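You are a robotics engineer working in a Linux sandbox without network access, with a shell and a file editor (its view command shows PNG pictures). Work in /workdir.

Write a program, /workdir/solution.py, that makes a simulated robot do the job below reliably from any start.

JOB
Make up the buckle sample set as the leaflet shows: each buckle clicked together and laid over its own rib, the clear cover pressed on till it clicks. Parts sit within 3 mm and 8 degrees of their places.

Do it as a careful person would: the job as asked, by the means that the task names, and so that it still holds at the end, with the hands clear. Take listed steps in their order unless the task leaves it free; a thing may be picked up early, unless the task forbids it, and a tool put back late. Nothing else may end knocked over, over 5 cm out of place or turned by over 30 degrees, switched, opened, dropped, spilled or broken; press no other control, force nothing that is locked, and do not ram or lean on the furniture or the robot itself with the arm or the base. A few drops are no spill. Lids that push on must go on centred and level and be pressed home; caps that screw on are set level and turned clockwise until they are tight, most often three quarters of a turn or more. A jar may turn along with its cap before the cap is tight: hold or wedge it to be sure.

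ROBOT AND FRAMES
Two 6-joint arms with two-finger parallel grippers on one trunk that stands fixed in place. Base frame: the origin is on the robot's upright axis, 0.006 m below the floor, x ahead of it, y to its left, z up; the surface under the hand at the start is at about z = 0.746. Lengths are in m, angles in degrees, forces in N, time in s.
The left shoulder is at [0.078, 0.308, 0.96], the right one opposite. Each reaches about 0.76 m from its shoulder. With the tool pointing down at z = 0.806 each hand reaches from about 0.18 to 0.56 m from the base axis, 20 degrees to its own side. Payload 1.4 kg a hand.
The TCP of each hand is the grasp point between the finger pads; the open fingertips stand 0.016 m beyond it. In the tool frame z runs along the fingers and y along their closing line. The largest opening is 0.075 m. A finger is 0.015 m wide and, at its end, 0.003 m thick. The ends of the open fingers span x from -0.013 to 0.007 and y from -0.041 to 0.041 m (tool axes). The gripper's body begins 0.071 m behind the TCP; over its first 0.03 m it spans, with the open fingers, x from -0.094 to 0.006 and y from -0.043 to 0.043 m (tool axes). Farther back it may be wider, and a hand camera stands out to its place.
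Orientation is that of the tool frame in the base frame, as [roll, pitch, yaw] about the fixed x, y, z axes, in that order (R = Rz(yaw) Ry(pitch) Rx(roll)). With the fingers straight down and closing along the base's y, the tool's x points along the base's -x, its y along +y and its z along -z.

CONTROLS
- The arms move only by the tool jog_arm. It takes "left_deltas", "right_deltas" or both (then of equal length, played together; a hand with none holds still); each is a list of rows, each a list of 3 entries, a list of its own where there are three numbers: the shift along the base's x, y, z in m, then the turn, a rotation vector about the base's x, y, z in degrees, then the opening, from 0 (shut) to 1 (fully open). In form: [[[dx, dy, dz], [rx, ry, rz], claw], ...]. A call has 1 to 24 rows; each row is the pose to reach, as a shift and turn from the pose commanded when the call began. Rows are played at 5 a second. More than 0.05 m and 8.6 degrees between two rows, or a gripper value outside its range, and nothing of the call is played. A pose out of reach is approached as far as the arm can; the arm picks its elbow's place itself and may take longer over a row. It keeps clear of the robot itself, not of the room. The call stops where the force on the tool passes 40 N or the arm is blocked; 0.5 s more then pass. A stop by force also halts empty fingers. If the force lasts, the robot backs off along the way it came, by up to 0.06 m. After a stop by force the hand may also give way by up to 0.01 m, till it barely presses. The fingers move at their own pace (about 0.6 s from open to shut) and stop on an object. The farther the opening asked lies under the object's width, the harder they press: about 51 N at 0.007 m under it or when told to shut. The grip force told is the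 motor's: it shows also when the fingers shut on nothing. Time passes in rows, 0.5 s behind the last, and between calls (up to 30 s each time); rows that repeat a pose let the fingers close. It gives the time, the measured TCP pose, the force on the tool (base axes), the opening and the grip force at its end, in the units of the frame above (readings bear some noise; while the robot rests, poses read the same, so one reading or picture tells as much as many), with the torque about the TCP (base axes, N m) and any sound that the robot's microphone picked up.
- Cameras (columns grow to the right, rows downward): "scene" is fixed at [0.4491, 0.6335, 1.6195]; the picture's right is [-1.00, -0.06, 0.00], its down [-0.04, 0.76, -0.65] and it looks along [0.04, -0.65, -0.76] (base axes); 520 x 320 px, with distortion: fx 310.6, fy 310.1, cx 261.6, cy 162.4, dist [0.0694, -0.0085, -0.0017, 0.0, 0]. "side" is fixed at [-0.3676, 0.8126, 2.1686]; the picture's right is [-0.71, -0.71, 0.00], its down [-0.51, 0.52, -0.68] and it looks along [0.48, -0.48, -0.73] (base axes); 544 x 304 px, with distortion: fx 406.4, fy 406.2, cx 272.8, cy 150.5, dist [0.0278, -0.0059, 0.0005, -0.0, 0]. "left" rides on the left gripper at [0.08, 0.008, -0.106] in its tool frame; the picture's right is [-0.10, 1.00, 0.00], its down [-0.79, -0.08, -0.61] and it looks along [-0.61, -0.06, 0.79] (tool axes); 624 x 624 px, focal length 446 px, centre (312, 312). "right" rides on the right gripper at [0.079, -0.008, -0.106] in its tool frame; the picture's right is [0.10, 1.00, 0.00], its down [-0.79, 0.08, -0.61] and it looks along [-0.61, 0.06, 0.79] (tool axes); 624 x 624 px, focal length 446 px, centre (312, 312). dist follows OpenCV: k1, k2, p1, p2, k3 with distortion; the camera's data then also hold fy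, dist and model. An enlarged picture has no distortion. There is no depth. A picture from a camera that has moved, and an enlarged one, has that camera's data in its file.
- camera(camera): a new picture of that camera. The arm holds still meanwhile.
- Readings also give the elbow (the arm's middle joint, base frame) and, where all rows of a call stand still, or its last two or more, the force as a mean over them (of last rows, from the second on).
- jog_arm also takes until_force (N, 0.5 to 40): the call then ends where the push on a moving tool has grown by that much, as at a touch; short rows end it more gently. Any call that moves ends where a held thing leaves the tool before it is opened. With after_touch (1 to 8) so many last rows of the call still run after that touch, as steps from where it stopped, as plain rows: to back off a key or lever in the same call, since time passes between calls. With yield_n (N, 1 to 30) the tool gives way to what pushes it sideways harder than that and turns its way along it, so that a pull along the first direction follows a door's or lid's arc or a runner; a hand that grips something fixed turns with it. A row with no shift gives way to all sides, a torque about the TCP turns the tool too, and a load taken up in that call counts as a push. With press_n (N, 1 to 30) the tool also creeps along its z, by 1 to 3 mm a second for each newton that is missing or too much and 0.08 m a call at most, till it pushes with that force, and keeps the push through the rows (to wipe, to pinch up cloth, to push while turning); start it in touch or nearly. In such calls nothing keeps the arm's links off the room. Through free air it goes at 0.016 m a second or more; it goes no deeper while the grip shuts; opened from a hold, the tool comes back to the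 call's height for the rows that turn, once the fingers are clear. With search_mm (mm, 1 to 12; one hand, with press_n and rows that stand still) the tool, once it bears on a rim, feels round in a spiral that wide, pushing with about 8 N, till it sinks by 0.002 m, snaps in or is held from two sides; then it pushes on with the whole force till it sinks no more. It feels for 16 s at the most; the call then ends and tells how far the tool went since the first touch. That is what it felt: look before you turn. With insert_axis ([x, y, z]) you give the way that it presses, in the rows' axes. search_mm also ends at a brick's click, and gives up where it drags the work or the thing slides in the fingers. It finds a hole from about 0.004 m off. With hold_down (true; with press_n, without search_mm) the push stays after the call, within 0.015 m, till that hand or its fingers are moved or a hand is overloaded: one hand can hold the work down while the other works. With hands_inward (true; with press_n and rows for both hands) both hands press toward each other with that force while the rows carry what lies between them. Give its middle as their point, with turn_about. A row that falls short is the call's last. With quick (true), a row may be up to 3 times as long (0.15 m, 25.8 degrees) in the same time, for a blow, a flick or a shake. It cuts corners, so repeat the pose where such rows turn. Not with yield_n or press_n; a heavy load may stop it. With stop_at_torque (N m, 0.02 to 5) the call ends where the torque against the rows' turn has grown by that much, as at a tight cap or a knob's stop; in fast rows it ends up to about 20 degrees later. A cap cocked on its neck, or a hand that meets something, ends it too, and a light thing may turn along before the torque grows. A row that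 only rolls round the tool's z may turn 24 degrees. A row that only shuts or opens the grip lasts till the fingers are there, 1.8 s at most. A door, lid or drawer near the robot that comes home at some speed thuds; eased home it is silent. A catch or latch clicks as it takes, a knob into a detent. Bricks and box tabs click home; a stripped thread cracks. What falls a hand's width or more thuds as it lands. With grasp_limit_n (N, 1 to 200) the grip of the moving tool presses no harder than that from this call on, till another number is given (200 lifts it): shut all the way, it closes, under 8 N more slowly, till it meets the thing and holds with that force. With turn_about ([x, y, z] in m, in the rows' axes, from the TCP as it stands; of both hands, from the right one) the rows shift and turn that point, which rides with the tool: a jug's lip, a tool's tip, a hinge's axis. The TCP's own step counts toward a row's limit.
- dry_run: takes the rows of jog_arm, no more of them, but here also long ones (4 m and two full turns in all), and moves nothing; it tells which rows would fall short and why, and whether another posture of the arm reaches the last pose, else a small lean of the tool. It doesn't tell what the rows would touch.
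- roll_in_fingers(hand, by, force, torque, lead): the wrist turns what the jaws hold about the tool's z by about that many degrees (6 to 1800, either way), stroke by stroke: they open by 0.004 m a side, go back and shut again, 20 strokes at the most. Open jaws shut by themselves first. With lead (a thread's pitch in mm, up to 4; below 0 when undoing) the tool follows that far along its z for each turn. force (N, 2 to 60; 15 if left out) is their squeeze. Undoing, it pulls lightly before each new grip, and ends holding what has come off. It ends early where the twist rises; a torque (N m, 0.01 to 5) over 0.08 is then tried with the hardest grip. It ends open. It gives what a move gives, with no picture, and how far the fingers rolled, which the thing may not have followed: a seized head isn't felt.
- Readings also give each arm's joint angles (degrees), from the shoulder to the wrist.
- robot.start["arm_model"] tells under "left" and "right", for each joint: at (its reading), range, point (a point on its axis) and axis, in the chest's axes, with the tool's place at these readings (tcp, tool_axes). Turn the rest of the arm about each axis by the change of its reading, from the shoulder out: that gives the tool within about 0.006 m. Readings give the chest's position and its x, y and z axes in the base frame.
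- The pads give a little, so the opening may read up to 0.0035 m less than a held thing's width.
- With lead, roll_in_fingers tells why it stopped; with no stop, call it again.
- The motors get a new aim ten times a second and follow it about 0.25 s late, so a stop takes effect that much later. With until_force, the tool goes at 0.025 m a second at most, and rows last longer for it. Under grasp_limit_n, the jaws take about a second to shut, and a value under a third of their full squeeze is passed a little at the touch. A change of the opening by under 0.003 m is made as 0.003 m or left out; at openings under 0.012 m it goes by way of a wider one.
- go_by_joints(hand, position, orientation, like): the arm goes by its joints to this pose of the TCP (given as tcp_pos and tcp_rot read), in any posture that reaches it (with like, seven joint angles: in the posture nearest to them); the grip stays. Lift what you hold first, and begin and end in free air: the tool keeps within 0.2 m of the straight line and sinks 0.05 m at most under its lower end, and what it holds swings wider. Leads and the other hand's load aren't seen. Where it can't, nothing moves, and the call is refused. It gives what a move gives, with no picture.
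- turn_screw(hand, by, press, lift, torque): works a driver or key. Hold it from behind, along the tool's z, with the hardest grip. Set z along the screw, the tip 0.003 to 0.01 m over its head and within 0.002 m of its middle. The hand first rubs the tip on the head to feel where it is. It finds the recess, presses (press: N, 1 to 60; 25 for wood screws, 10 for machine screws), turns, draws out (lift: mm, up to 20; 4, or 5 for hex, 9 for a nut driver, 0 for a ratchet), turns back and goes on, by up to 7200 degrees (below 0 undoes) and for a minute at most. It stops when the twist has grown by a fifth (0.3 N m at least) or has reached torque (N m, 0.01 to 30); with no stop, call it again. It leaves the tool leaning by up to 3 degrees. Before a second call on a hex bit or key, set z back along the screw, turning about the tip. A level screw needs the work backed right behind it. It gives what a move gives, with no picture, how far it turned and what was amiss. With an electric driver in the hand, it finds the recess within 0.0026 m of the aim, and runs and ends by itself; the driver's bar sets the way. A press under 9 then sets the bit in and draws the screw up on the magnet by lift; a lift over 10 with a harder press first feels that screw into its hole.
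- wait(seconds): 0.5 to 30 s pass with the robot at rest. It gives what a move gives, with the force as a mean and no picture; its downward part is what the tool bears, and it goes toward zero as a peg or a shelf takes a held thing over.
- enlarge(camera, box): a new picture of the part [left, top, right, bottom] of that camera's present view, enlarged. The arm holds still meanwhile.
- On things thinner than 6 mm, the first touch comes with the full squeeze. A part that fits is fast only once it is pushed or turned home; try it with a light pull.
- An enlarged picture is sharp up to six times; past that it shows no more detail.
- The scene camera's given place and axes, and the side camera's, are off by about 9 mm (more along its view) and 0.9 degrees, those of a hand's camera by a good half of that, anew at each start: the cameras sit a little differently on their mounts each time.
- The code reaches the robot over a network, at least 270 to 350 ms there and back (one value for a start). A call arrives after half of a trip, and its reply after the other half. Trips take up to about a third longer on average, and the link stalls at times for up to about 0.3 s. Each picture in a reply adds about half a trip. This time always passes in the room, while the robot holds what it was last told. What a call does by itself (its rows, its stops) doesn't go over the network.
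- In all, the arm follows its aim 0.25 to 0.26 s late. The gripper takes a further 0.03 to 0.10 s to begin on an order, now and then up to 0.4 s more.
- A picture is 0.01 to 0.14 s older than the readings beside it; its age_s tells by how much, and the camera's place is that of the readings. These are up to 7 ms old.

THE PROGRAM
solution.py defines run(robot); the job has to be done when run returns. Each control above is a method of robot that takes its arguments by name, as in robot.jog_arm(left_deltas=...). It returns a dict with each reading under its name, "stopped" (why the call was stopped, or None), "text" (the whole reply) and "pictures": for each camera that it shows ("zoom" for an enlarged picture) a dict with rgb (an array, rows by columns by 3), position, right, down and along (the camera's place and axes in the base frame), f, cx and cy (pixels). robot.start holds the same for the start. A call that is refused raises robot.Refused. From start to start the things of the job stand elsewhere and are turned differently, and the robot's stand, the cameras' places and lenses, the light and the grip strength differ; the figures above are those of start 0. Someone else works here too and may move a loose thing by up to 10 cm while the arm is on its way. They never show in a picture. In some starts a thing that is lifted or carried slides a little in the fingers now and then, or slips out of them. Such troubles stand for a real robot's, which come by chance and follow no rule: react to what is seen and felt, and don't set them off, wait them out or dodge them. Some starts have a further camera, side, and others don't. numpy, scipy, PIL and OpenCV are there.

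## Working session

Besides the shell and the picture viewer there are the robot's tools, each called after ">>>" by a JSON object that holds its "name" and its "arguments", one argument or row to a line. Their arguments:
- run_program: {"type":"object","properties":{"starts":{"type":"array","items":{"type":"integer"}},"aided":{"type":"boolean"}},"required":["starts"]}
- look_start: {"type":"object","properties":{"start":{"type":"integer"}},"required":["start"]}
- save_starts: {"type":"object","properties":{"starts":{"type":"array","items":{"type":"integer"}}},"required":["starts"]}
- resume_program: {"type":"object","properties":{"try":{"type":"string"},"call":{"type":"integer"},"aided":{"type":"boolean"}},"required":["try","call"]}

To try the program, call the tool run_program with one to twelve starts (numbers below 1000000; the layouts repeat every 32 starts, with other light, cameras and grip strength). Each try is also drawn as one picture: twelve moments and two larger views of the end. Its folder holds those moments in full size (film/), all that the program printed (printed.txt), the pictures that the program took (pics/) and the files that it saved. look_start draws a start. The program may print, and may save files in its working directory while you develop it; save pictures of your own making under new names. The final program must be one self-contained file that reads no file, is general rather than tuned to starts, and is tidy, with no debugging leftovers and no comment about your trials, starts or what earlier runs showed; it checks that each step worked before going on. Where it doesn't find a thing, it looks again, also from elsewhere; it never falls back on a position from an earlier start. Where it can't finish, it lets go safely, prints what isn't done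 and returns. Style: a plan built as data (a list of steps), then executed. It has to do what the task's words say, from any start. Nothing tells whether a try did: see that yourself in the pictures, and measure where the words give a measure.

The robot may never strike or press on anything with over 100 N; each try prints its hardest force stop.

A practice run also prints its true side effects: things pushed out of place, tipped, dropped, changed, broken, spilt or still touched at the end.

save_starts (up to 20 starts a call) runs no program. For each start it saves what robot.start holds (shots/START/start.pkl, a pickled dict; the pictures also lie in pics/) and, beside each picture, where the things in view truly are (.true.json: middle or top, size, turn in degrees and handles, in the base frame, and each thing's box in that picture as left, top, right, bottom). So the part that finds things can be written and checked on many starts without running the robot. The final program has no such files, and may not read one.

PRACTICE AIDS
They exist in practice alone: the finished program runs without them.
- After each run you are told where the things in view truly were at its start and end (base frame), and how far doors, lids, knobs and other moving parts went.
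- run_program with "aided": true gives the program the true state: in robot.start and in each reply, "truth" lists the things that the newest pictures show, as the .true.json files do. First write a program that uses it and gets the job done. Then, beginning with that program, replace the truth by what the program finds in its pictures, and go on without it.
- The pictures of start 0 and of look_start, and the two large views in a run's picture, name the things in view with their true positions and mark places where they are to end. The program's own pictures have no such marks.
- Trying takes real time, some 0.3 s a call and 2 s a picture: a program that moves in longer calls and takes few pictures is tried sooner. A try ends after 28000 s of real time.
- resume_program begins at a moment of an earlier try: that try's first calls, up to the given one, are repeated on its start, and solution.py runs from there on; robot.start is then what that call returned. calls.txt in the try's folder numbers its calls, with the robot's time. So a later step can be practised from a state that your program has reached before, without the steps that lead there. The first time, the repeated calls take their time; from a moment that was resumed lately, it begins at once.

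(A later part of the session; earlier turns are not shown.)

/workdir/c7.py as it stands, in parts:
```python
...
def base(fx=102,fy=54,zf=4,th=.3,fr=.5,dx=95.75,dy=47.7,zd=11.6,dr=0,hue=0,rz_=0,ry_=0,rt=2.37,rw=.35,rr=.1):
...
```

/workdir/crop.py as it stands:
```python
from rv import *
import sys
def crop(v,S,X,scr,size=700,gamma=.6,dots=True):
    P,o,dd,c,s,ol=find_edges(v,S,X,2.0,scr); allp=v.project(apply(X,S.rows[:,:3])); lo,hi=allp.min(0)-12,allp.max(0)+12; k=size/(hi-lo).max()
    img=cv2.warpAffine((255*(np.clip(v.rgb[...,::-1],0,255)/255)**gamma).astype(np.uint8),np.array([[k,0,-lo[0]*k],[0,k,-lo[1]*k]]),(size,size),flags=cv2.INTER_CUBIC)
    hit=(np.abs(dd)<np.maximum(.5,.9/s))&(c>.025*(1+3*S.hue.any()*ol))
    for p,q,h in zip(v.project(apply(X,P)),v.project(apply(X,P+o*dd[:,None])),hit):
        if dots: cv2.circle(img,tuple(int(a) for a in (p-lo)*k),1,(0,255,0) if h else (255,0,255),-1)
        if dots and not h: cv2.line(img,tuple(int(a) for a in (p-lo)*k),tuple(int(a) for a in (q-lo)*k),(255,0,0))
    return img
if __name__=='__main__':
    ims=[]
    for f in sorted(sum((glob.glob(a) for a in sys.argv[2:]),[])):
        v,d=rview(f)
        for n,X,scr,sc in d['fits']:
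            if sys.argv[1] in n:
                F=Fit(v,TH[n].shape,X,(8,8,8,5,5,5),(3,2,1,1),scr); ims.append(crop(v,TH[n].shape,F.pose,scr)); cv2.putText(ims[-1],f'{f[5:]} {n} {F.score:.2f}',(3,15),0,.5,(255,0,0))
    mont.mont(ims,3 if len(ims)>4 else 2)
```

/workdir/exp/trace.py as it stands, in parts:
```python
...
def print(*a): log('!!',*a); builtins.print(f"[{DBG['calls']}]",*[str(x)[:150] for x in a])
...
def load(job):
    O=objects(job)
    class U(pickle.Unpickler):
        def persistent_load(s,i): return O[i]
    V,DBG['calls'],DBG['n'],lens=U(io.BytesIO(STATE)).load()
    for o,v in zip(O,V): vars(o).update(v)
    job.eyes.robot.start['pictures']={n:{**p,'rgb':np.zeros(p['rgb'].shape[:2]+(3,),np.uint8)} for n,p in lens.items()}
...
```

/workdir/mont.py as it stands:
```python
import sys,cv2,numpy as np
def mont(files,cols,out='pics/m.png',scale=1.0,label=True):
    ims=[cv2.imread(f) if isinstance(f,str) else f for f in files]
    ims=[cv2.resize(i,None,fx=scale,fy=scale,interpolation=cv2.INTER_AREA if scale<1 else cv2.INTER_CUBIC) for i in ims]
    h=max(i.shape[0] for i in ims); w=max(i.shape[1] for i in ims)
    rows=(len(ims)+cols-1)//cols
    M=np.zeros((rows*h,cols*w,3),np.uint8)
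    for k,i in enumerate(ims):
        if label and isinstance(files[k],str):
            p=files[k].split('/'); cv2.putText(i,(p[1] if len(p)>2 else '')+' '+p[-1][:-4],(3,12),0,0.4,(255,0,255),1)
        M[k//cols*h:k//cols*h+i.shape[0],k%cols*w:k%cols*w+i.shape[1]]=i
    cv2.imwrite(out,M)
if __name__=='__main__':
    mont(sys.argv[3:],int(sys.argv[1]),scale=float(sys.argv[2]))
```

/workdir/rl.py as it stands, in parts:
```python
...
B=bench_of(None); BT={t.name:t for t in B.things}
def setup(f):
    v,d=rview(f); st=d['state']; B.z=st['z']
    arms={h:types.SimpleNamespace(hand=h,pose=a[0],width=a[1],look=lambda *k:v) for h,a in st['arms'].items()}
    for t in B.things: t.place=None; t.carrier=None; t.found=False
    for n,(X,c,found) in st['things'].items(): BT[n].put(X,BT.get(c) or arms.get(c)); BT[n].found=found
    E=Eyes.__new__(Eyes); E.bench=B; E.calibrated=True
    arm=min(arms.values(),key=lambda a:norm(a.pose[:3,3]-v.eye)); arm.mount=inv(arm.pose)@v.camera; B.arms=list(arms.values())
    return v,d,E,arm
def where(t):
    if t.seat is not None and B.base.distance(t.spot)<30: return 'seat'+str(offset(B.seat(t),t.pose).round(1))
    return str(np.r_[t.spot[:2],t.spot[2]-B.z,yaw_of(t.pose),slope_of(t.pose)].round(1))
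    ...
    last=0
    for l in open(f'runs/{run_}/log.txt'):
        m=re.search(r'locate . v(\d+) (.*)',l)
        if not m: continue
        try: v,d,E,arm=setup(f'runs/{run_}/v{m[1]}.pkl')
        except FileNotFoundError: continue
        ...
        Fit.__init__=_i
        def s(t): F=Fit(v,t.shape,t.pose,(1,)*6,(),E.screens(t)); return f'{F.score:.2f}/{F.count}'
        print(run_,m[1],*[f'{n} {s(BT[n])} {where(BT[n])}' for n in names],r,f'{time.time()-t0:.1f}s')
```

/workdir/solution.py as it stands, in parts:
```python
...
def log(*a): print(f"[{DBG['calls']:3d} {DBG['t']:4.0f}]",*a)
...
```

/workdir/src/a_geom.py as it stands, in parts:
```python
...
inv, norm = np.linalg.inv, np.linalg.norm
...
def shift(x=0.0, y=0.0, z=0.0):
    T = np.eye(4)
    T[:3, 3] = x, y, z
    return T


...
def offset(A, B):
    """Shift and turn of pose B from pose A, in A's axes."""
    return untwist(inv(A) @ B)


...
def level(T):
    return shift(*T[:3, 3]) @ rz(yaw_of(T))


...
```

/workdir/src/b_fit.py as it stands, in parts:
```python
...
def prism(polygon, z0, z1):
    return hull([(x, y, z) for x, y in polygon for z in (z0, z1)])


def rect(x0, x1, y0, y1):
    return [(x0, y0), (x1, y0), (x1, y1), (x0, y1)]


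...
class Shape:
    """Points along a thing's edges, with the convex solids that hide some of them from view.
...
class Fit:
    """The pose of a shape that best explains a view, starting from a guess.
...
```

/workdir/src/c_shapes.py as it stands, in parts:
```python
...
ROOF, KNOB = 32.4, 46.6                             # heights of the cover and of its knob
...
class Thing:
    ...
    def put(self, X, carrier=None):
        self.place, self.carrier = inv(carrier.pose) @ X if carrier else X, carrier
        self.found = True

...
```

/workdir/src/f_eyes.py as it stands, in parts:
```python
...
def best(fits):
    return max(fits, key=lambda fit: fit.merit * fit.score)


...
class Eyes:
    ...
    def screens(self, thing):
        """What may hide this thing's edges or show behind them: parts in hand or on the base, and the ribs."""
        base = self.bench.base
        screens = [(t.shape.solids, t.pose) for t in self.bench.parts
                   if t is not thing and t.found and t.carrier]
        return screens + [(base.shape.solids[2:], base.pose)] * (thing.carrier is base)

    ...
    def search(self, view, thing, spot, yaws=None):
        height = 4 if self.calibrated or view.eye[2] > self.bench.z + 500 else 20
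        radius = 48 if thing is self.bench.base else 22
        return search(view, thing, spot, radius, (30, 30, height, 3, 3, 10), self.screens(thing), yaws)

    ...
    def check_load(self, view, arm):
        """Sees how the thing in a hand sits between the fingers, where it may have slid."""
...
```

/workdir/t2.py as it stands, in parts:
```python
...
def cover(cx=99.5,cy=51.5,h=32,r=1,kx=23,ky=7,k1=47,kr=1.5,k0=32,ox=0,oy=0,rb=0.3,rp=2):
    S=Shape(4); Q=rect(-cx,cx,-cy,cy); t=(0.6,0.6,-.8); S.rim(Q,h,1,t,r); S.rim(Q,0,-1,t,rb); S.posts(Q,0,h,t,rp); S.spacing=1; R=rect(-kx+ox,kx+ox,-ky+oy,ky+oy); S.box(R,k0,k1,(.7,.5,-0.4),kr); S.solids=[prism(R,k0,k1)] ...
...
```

```bash
cd /workdir && cat > t23.py <<'E'
import pickle,sys,glob,numpy as np
np.set_printoptions(precision=2,suppress=True,linewidth=200)
def moves(d):
    f=open(d+'/moves.pkl','rb')
    while 1:
        try: yield pickle.load(f)
        except EOFError: return
if __name__=='__main__':
  for d in sorted(glob.glob(sys.argv[1])):
    M=list(moves(d))
    for h in ('left','right'):
        out=[]
        for sgn in (1,-1):
            row=[]
            for j in range(6):
                e=[(q1-p[-1])[j] for hh,n,q0,p,q1,*_ in M if hh==h and n!='dip' and len(p)>3 and sgn*(p[-1,j]-p[-4,j])>.4]
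                row.append(f'{np.median(e):5.2f}±{np.std(e):.2f}' if e else '    -     ')
            print(d[-7:],h[0],'+-'[sgn<0],*row)
E
python3 t23.py 'runs/034*'
```

```text
start32 l +  0.11±0.12 -0.08±0.31 -0.05±0.55 -0.17±0.21 -0.09±0.08  0.16±0.12
start32 l -  0.24±0.05  0.16±0.41  0.16±0.30  0.17±0.34  0.37±0.12 -0.04±0.10
start32 r +  0.15±0.11 -0.36±0.39  0.06±0.43 -0.25±0.35 -0.11±0.14 -0.05±0.13
start32 r -  0.21±0.12 -0.03±0.22  0.58±0.45  0.14±0.29  0.34±0.18  0.17±0.15
start33 l +  0.07±0.07 -0.24±0.34  0.09±0.29 -0.11±0.37 -0.25±0.13  0.28±0.21
start33 l -  0.29±0.11  0.15±0.32  0.42±0.60  0.19±0.40  0.33±0.03 -0.14±0.20
start33 r + -0.04±0.09 -0.27±0.38 -0.15±0.42 -0.02±0.20 -0.32±0.10  0.05±0.15
start33 r -  0.22±0.12 -0.05±0.30  0.43±0.35  0.03±0.24  0.41±0.08  0.10±0.17
start34 l +  0.11±0.09 -0.24±0.24  0.04±0.40  0.21±0.24 -0.37±0.07  0.28±0.14
start34 l -  0.22±0.09  0.12±0.25  0.37±0.39 -0.09±0.23  0.49±0.09  0.01±0.14
start34 r + -0.01±0.11 -0.11±0.34 -0.16±0.36 -0.05±0.15 -0.00±0.09  0.26±0.08
start34 r -  0.21±0.11 -0.06±0.32  0.27±0.24  0.11±0.27  0.26±0.04 -0.11±0.13
start35 l +  0.01±0.12 -0.27±0.36  0.03±0.20  0.04±0.22 -0.04±0.06  0.01±0.09
start35 l -  0.36±0.06  0.30±0.28  0.28±0.29  0.15±0.29  0.29±0.10  0.20±0.09
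start35 r + -0.00±0.08 -0.19±0.30  0.05±0.27 -0.08±0.53 -0.06±0.07  0.02±0.15
start35 r -  0.32±0.14 -0.02±0.26  0.24±0.46  0.39±0.22  0.29±0.13  0.05±0.16
start36 l +  0.10±0.10 -0.32±0.27  0.28±0.31 -0.20±0.22 -0.44±0.13  0.14±0.14
start36 l -  0.29±0.08  0.05±0.38  0.20±0.25  0.27±0.28  0.44±0.08  0.22±0.13
start36 r +  0.16±0.18  0.20±0.36  0.36±0.56 -0.54±0.44 -0.80±0.29  0.04±0.16
start36 r -  0.12±0.16  0.25±0.34  0.69±0.53  0.17±0.55  0.57±0.00 -0.21±0.23
start37 l +  0.05±0.09 -0.29±0.33  0.21±0.25 -0.07±0.43 -0.30±0.10  0.24±0.21
start37 l -  0.24±0.11  0.06±0.27  0.22±0.75  0.16±0.29  0.56±0.13 -0.03±0.13
start37 r +  0.11±0.09 -0.14±0.44  0.08±0.35  0.15±0.27 -0.08±0.10  0.16±0.10
start37 r -  0.14±0.12 -0.09±0.33  0.21±0.43 -0.01±0.28  0.28±0.16  0.02±0.17
```

```bash
cd /workdir && cat > t24.py <<'E'
from rl import *
def joined(parts):
    whole=Shape(1)
    for shape,X in parts:
        rows=shape.rows[shape.rows[:,16]==0][::2].copy()
        rows[:,:12]=(rows[:,:12].reshape(-1,3)@X[:3,:3].T).reshape(-1,12); rows[:,:3]+=X[:3,3]
        whole.rows=np.vstack([whole.rows,rows]); whole.solids+=[p@inv(X) for p in shape.solids]
    return whole
walls=[prism(r,0,ROOF) for s in (1,-1) for r in (rect(s*96,s*99.5,-51,51),rect(-99,99,s*48,s*51.25))]
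ims=[]
for run_ in sys.argv[1:]:
    X0=None
    for l in open(f'runs/{run_}/log.txt'):
        m=re.search(r'watch v(\d+) cover',l)
        if not m: continue
        v,d,E,arm=setup(f'runs/{run_}/v{m[1]}.pkl')
        if X0 is None: X0=B.base.pose; X=X0
        E.check_load(v,B.cover.carrier)
        S=joined([(t.shape,t.place) for t in B.parts]); scr=[(B.cover.shape.solids,B.cover.pose)]
        t0=time.time(); X=level(X)
        F=best(Fit(v,S,X@shift(*s),(15,15,12,.8,.8,4),(5,3,2,1,1),scr,X) for s in itertools.product((0,-6,6),repeat=2)); X=F.pose
        G=Fit(v,B.base.shape,F.pose,(2,2,1,.5,.5,1),(1.5,1,1),E.screens(B.base)+scr+[(walls,B.cover.pose)])
        B.base.put(F.pose)
        print(run_[-2:],m[1],f'{F.score:.2f}/{F.count}',offset(X0,F.pose).round(1),f'{G.score:.2f}/{G.count}',offset(F.pose,G.pose).round(1),where(B.cover),f'{time.time()-t0:.1f}')
E
python3 t24.py 032_start12 034_start33 034_start34 034_start36 034_start37
```

```text
12 082 0.99/217 [ 0.5 -1.   0.3  0.3  0.2 -0.1] 0.83/153 [-0.1  0.2 -0.2 -0.2 -0.1 -0. ] seat[-13.1   4.   30.8   1.    3.2   0. ] 0.7
12 083 1.00/216 [ 0.4 -1.2  0.5  0.2  0.2 -0.1] 0.82/154 [-0.1  0.3 -0.2 -0.1 -0.1 -0. ] seat[-12.2   3.5  30.8   1.    3.1   0. ] 0.7
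12 084 0.97/211 [ 2.4 -1.9  0.2  0.2  0.1  0.1] 0.00/0 [ 0.  0. -0.  0. -0.  0.] seat[ 0.2  0.4  2.  -0.  -0.8 -0.2] 0.7
33 087 0.92/227 [ 0.1 -2.7  0.3  0.   0.1 -0.9] 1.00/123 [ 0.   0.1 -0.4  0.  -0.1  0.2] seat[11.2 -5.1 33.3 -0.5 -3.6  1.1] 0.7
33 088 0.95/220 [-0.  -2.4  0.4  0.1 -0.1 -0.9] 1.00/131 [ 0.1  0.1 -0.3  0.1 -0.   0.2] seat[13.  -1.3 32.9 -1.2 -3.9  0.4] 0.7
33 089 0.99/221 [ 2.1 -3.   0.6  0.1 -0.1 -0.6] 0.00/0 [-0.  0.  0.  0.  0.  0.] seat[-0.1 -0.2  2.1 -0.6  0.5  0.1] 0.7
33 090 1.00/219 [-0.3 -2.8  0.5  0.1  0.  -0.6] 1.00/118 [ 0.2  0.  -0.3  0.1 -0.1  0.1] seat[11.3 -1.1 29.1 -1.  -3.3  0.2] 0.7
33 091 1.00/219 [-0.5 -3.   0.5  0.1  0.1 -0.6] 1.00/111 [ 0.1  0.1 -0.3  0.  -0.1  0.1] seat[10.5 -1.  29.1 -0.9 -3.2  0.2] 0.7
33 092 1.00/219 [-0.2 -2.9  0.4  0.2  0.2 -0.5] 1.00/129 [ 0.1  0.1 -0.5  0.  -0.1  0.1] seat[15.7 -1.4 30.8 -1.  -3.9  0.1] 0.7
33 093 0.99/219 [-0.6 -2.8  0.4  0.1  0.1 -0.6] 1.00/101 [ 0.2  0.  -0.3  0.1 -0.1  0.1] seat[10.6 -0.2 30.8 -0.8 -3.1  0.2] 0.7
33 094 0.99/221 [ 1.5 -3.5  0.5  0.1 -0.1 -0.6] 0.00/0 [ 0.  0.  0. -0.  0.  0.] seat[-0.5 -0.1  1.9 -0.4  0.8  0.1] 0.7
33 095 0.80/218 [-0.4 -3.6  0.4  0.1 -0.1 -0.8] 0.99/118 [ 0.4 -0.2 -0.2  0.1 -0.   0.2] seat[11.2 -1.1 27.8 -0.7 -3.1  0.2] 0.7
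33 096 0.79/217 [-0.7 -3.7  0.3  0.  -0.1 -0.8] 1.00/76 [ 0.4 -0.1 -0.2  0.1 -0.   0.2] seat[ 9.3 -0.1 27.9 -0.5 -2.9  0.2] 0.7
33 097 0.96/221 [ 2.6 -4.3  0.4  0.3 -0.  -0.5] 0.00/0 [ 0. -0.  0. -0. -0.  0.] seat[-0.3  0.2  1.9 -0.1  1.  -0.1] 0.7
34 092 0.96/217 [-0.8 -2.6  1.6 -0.3 -0.1 -0.3] 0.99/113 [ 0.1  0.1 -0.   0.1  0.  -0.1] seat[10.5 -2.3 29.9 -0.6 -3.4  0.3] 0.7
34 093 0.94/202 [-0.3 -2.6  1.3 -0.2 -0.2 -0.4] 1.00/49 [ 0.2  0.2  0.   0.   0.  -0. ] seat[11.7  6.4 29.9 -0.2 -3.4  0. ] 0.7
34 094 0.89/203 [-0.6 -2.8  1.3 -0.1 -0.1 -0.3] 1.00/50 [ 0.2 -0.1 -0.   0.1  0.1 -0.2] seat[14.9  4.9 30.  -0.5 -4.  -0.3] 0.7
34 095 0.93/201 [-0.4 -2.6  1.2 -0.3 -0.1 -0.3] 1.00/51 [ 0.2  0.3  0.   0.   0.  -0. ] seat[11.3  7.  29.9 -0.2 -3.3 -0.3] 0.7
34 096 0.95/199 [ 2.9 -1.6  0.9 -0.5 -0.5 -0.4] 0.85/116 [ 0.1  0.1 -0.1  0.   0.1 -0.2] seat[ 9.4  5.8 13.9 -9.4 -0.2 -0.4] 0.7
34 097 0.98/202 [ 0.5 -0.9  1.1  0.1  0.1 -0.5] 1.00/42 [ 0.1  0.1 -0.  -0.  -0.  -0.2] seat[12.9  6.  26.  -8.9 -1.3 -0.4] 0.7
34 098 0.98/170 [ 1.  -1.   0.5  0.1  0.  -0.5] 0.91/69 [ 0.1 -0.2 -0.  -0.  -0.  -0.1] seat[10.7  6.7 31.3 -1.1 -3.   0.2] 0.6
34 099 0.98/136 [ 0.8 -1.1  0.3  0.1 -0.1 -0.6] 1.00/45 [-0.  -0.  -0.1  0.  -0.  -0.1] seat[10.6 -0.9 31.2 -1.4 -3.4  0. ] 0.6
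34 100 0.97/136 [ 0.3 -1.   0.2  0.1  0.  -0.6] 0.58/77 [ 0.  -0.1 -0.  -0.  -0.  -0.1] seat[14.2 -1.8 31.3 -1.5 -4.  -0.2] 0.6
34 101 0.96/139 [ 0.9 -1.3  0.5  0.1 -0.1 -0.6] 0.76/96 [ 0.1  0.1 -0.  -0.  -0.  -0.1] seat[12.6  5.1 31.9 -0.6 -3.7 -0.1] 0.6
34 102 0.97/137 [ 3.7 -3.4  0.4 -0.1 -0.2 -0.7] 0.00/0 [-0. -0. -0. -0. -0.  0.] seat[-0.3  0.1  2.  -0.5  0.5  0.1] 0.6
36 098 0.97/214 [-0.3 -1.7  0.5 -0.1 -0.1 -1.3] 0.92/206 [-0.4  0.3 -0.6  0.2  0.1  0.3] seat[-2.7 11.7 24.2  4.8  0.7  1.4] 0.7
36 101 0.90/212 [ 0.  -1.7  0.  -0.1 -0.2 -1.2] 0.97/201 [-0.4  0.3 -0.6  0.2  0.2  0.3] seat[-3.8 10.6 34.9  3.6  0.6  0.6] 0.7
36 102 0.80/215 [-0.  -2.1  0.2 -0.1 -0.2 -1.3] 0.96/201 [-0.4  0.3 -0.6  0.2  0.2  0.3] seat[-2.1 12.5 34.   3.9  0.1  0.4] 0.7
36 103 0.78/214 [ 0.  -2.2  0.2 -0.1 -0.2 -1.3] 0.96/200 [-0.4  0.3 -0.6  0.2  0.2  0.4] seat[-2.1 12.3 34.   3.8  0.1  0.3] 0.7
36 104 0.86/221 [-0.3 -2.3  0.  -0.3 -0.2 -1.2] 0.95/202 [-0.4  0.3 -0.6  0.2  0.2  0.3] seat[-1.9 11.7 31.2  3.9  0.1  0.5] 0.7
36 105 0.95/221 [-0.3 -1.5  0.2 -0.3 -0.2 -1.3] 0.94/203 [-0.4  0.2 -0.6  0.4  0.2  0.4] seat[-1.9  9.8 29.   3.8  0.1  0.5] 0.7
36 106 0.93/217 [ 0.8 -3.9 -0.1 -0.3 -0.3 -1.2] 0.00/0 [ 0.  0.  0. -0.  0. -0.] seat[-0.7  0.4  4.4  0.4 -0.3  0.1] 0.7
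36 107 0.94/217 [ 0.7 -3.9 -0.  -0.4 -0.3 -1.2] 0.00/0 [ 0.  0. -0. -0.  0. -0.] seat[-0.7  0.4  4.3  0.4 -0.3  0.1] 0.6
37 096 0.67/168 [-1.2 -1.5  1.  -0.1 -0.1 -0.9] 0.59/155 [ 0.2  0.5 -0.3  0.2 -0.1  0.4] seat[ 9.8  1.9 31.8  0.7 -3.7  0.8] 0.7
37 097 0.69/179 [-1.6 -1.1  1.1 -0.1  0.  -1. ] 0.50/180 [ 0.   0.3 -0.5  0.3 -0.   0.3] seat[12.3  5.1 33.2  0.6 -4.2  0.9] 0.7
37 098 0.71/148 [-1.4 -1.4  1.  -0.1 -0.1 -0.9] 0.73/112 [ 0.2  0.5 -0.2  0.1 -0.   0.4] seat[ 4.9 -7.7 45.3 -0.6 -3.4  0.4] 0.6
37 099 0.68/157 [-1.3 -1.7  1.  -0.1 -0.1 -0.8] 0.78/104 [ 0.2  0.5 -0.1  0.1 -0.   0.4] seat[ 8.3 -1.4 32.7  0.2 -3.2  0.3] 0.6
37 100 0.69/182 [-1.1 -1.8  1.  -0.1  0.  -1. ] 0.53/179 [ 0.   0.2 -0.5  0.3 -0.   0.3] seat[12.2  4.3 32.6  0.5 -3.8  1.2] 0.6
37 101 0.64/184 [ 0.5 -1.2  1.2 -0.3 -0.  -0.8] 0.00/0 [ 0.  0.  0. -0.  0. -0.] seat[-0.4  0.   1.  -0.7  0.4  0.4] 0.7
```

```bash
cd /workdir && cat > t25.py <<'E'
import re,sys,glob
for f in sorted(glob.glob(sys.argv[2]+'/log.txt')):
    row=[]
    for l in open(f):
        m=re.search(r'watch v(\d+) (\w+) '+sys.argv[1]+r':([\d.]+).*seat\[(.*?)\] B',l)
        if m:
            x=[float(a) for a in m[4].split()]; c=m[2]; n=m[1]
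            row.append('h' if x[2]>float(sys.argv[3]) else f'({x[0]:.1f} {x[1]:.1f} {x[2]:.1f} p{x[3]:.1f} y{x[5]:.1f})')
        elif row and 'STEP' in l: print(f[-10:-8],c[0],n,''.join(row)); row=[]
E
python3 t25.py tongue 'runs/034*' 12; python3 t25.py housing 'runs/034*' 15
```

```text
32 r 066 hh(-0.0 -0.8 0.4 p0.2 y-0.0)(0.2 13.4 0.7 p0.3 y-1.8)
32 g 078 h(-1.1 -0.4 2.8 p0.1 y-0.1)(-0.5 5.7 3.1 p0.3 y-0.6)(-0.2 5.7 3.1 p0.5 y-0.6)(0.1 5.7 3.1 p0.7 y-0.6)(0.3 5.8 3.2 p0.9 y-0.6)
32 g 084 hh(-0.3 -1.1 0.1 p0.2 y0.3)(-0.4 10.3 0.7 p0.4 y-1.1)
32 b 096 hh(-0.6 -0.0 -0.0 p-0.1 y0.2)(-0.8 11.5 0.7 p-0.2 y-2.0)
33 r 056 hh(-0.1 -0.3 1.0 p0.1 y-0.1)(-0.6 12.7 1.3 p0.3 y-1.7)
33 g 068 hh(0.3 -0.6 0.1 p0.4 y0.2)(-1.7 13.2 0.6 p0.6 y-1.8)
33 b 078 hh(-0.0 1.1 -0.8 p0.4 y0.3)(-1.5 10.9 -0.0 p0.4 y-1.6)
34 r 062 hhh(-0.6 0.2 1.3 p-0.5 y-0.3)(-1.1 12.1 2.1 p-0.4 y-1.5)
34 g 072 hh(-1.3 0.3 0.5 p-0.1 y-1.1)(-2.1 10.0 1.0 p-0.1 y-2.2)
34 b 083 h(-0.8 -0.0 0.7 p0.1 y-0.3)(-2.6 13.9 1.0 p0.1 y-2.6)
35 r 056 hh(-0.7 -0.3 -0.1 p0.2 y0.2)(-0.5 12.6 0.8 p0.2 y-1.3)
35 g 066 hh(-1.1 -0.8 0.3 p0.8 y-0.2)(-1.3 13.0 0.8 p1.1 y-2.1)
35 b 079 hhh(-0.9 0.7 0.1 p-0.2 y0.2)(-1.1 9.9 0.7 p-0.2 y-1.5)
36 r 060 hh(-0.7 -0.3 0.8 p-0.4 y-0.0)(-1.7 15.0 1.0 p-0.4 y-1.9)
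36 g 073 hh(0.2 0.5 -0.6 p0.2 y0.0)(-0.7 5.9 -0.5 p-0.7 y-1.4)(-0.8 6.5 -0.3 p-1.9 y-1.1)(-0.9 6.7 -0.0 p-2.1 y-1.1)(-0.8 6.7 0.3 p-2.9 y-0.5)
36 g 079 hh(-0.1 -0.7 -0.5 p-0.4 y-0.1)(-1.8 10.1 0.0 p-0.4 y-1.4)
36 b 089 hh(-1.2 -0.5 0.8 p-0.6 y0.3)(-3.2 9.9 0.9 p-0.9 y-1.7)
37 r 066 hh(-0.7 0.3 0.0 p-0.5 y0.1)(-1.7 14.0 0.9 p-0.5 y-1.4)
37 g 077 hh(0.3 0.3 -0.5 p0.3 y-0.1)(-1.2 10.4 0.1 p0.3 y-1.5)
37 b 087 hh(-0.1 0.4 -1.2 p0.0 y0.1)(-1.9 12.1 -0.3 p-0.0 y-2.1)
32 r 030 hh(-0.3 0.4 0.4 p-0.8 y-1.5)
32 g 036 hh(-0.2 -0.4 1.3 p-1.7 y-0.2)
32 b 045 hh(-1.0 0.8 14.5 p-19.8 y1.0)(-0.5 -0.1 10.5 p-4.9 y-0.2)
32 b 059 hh(-0.5 1.5 11.2 p-17.1 y1.2)(0.0 0.0 8.9 p-3.0 y0.2)(-0.2 1.4 13.9 p-0.9 y-0.6)h(-0.4 1.5 10.6 p-15.9 y1.3)(0.0 -0.0 8.1 p-2.2 y0.2)(0.0 1.5 14.3 p-0.8 y-0.4)h(-0.7 2.0 9.8 p-15.4 y1.1)(-0.7 2.1 9.6 p-15.4 y1.1)
33 r 035 hhh(0.2 0.3 1.0 p-1.7 y-1.0)
33 g 041 hh(-0.1 -0.3 0.8 p-1.1 y-0.1)
33 b 049 hh(1.2 0.4 1.7 p-1.2 y1.1)
34 r 040 (1.5 -0.7 14.4 p-0.3 y-0.2)(-1.0 0.8 14.2 p0.1 y-0.2)(-1.7 0.5 14.3 p-0.0 y-0.6)(0.5 -0.1 0.9 p-0.5 y-0.3)
34 g 047 hhh(0.4 -0.4 2.9 p-1.4 y-0.0)
34 b 054 hh(-0.1 -1.1 3.1 p-2.0 y0.7)(0.0 -0.8 2.9 p-2.0 y0.7)
35 r 034 hhh(-0.2 0.3 1.3 p-1.4 y-1.5)
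35 g 041 hhh(0.2 -0.4 1.1 p-0.6 y0.1)
35 b 049 hh(1.3 0.7 1.1 p-1.1 y0.9)
36 r 034 hh(0.0 0.4 1.2 p-1.5 y-1.2)
36 g 041 hh(-0.1 -0.3 3.4 p-1.6 y-0.2)(-0.0 -0.3 2.5 p-1.8 y-0.1)
36 b 053 hh(1.5 1.8 -0.1 p-1.6 y1.0)
37 r 041 hhh(-0.1 0.1 1.1 p-0.4 y-0.7)
37 g 050 hh(0.3 -0.4 1.0 p-0.9 y-0.3)
37 b 059 hh(-0.2 -1.8 3.1 p-1.5 y0.9)(-0.2 -1.7 3.1 p-1.5 y0.9)
```

```bash
cd /workdir && sed -n '/v045/,/STEP line up the red/p' runs/034_start32/log.txt | cut -c1-170 | head -40; python3 mont.py 3 1 runs/034_start32/v04[345].jpg runs/034_start32/v05[012].jpg
```

```text
[122  275]   watch v045 black housing:0.84/179 base:0.91/75 seat[-0.45 -0.07 10.48 -4.94  0.04 -0.22] B [ 356.3   10.7    0.1 -127.5    0.1]
lay the black housing over its rib: the left hand does not come to its place
[132  301] STEP let go safely cpu 19
[133  303]    grip 48.1
[138  316] STEP lay the black housing over its rib cpu 19
[138  316]   choose black housing ('left', 'yaw', 90, 'x', 0, 'tilt', 4, 73.0, None)
[140  318]   locate l v046 black housing:1.00/201 [ 261.3 -122.     2.8 -126.9    0.1]
[142  325]   land [-0.63  0.7  -1.11] [-0.08  0.25  0.24] F [-0.7  1.6 -1. ]
[143  327]    grip 48.1
[144  327]   take width 48.1 49
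[146  331]   watch v048 black housing:0.89/178 base:0.95/77 seat[-2.22 -0.46 20.41  0.86 -0.08 -1.07] B [ 357.8    8.2    1.7 -126.5    0. ]
[155  351]   watch v049 black housing:0.89/178 base:0.97/62 seat[ 0.56  3.05 19.64  1.53 -0.39  0.21] B [ 357.9    8.3    1.8 -126.5    0. ]
[157  355]   watch v050 black housing:0.75/162 base:0.96/75 seat[ -0.52   1.5   11.21 -17.14   0.41   1.24] B [ 355.3   11.7   -0.6 -127.2    0. ]
[159  359]   watch v051 black housing:0.84/176 base:0.93/84 seat[ 0.03  0.04  8.93 -3.02  0.25  0.19] B [ 356.6   10.5    0.4 -126.4    0. ]
[170  384]   watch v052 black housing:0.84/177 base:0.97/79 seat[-0.17  1.44 13.9  -0.94 -0.23 -0.62] B [ 357.1    9.3    1.1 -125.7    0.1]
[173  389]   watch v053 black housing:0.89/178 base:0.97/61 seat[ 0.99  3.94 18.29 -0.2  -0.3   0.03] B [ 357.1    9.5    1.1 -125.8    0. ]
[175  394]   watch v054 black housing:0.75/162 base:0.96/72 seat[ -0.44   1.54  10.58 -15.88   0.48   1.3 ] B [ 355.3   11.7   -0.5 -126.9    0. ]
[177  397]   watch v055 black housing:0.84/177 base:0.94/82 seat[ 0.04 -0.02  8.14 -2.19  0.13  0.19] B [ 356.3   10.8    0.3 -126.1    0.1]
[188  420]   watch v056 black housing:0.85/178 base:0.99/79 seat[ 0.03  1.52 14.31 -0.77 -0.06 -0.44] B [ 356.8    9.9    0.9 -125.6    0. ]
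[192  428]   watch v057 black housing:0.87/178 base:0.93/59 seat[ 0.96  4.2  17.96 -0.03 -0.24 -0.24] B [ 356.5   10.     0.9 -125.5    0. ]
[194  432]   watch v058 black housing:0.75/162 base:0.97/72 seat[ -0.71   1.98   9.8  -15.36   0.51   1.13] B [ 354.8   11.8   -0.5 -126.7    0. ]
[196  436]   watch v059 black housing:0.76/160 base:0.97/72 seat[ -0.66   2.12   9.63 -15.43   0.5    1.14] B [ 354.5   11.9   -0.6 -126.7    0. ]
[200  444]   locate l v060 base:0.96/78 black housing:0.92/180 seat[ 0.19 -0.51  0.01  0.    0.    1.1 ]
[200  444] STEP line up the red tongue cpu 29
```

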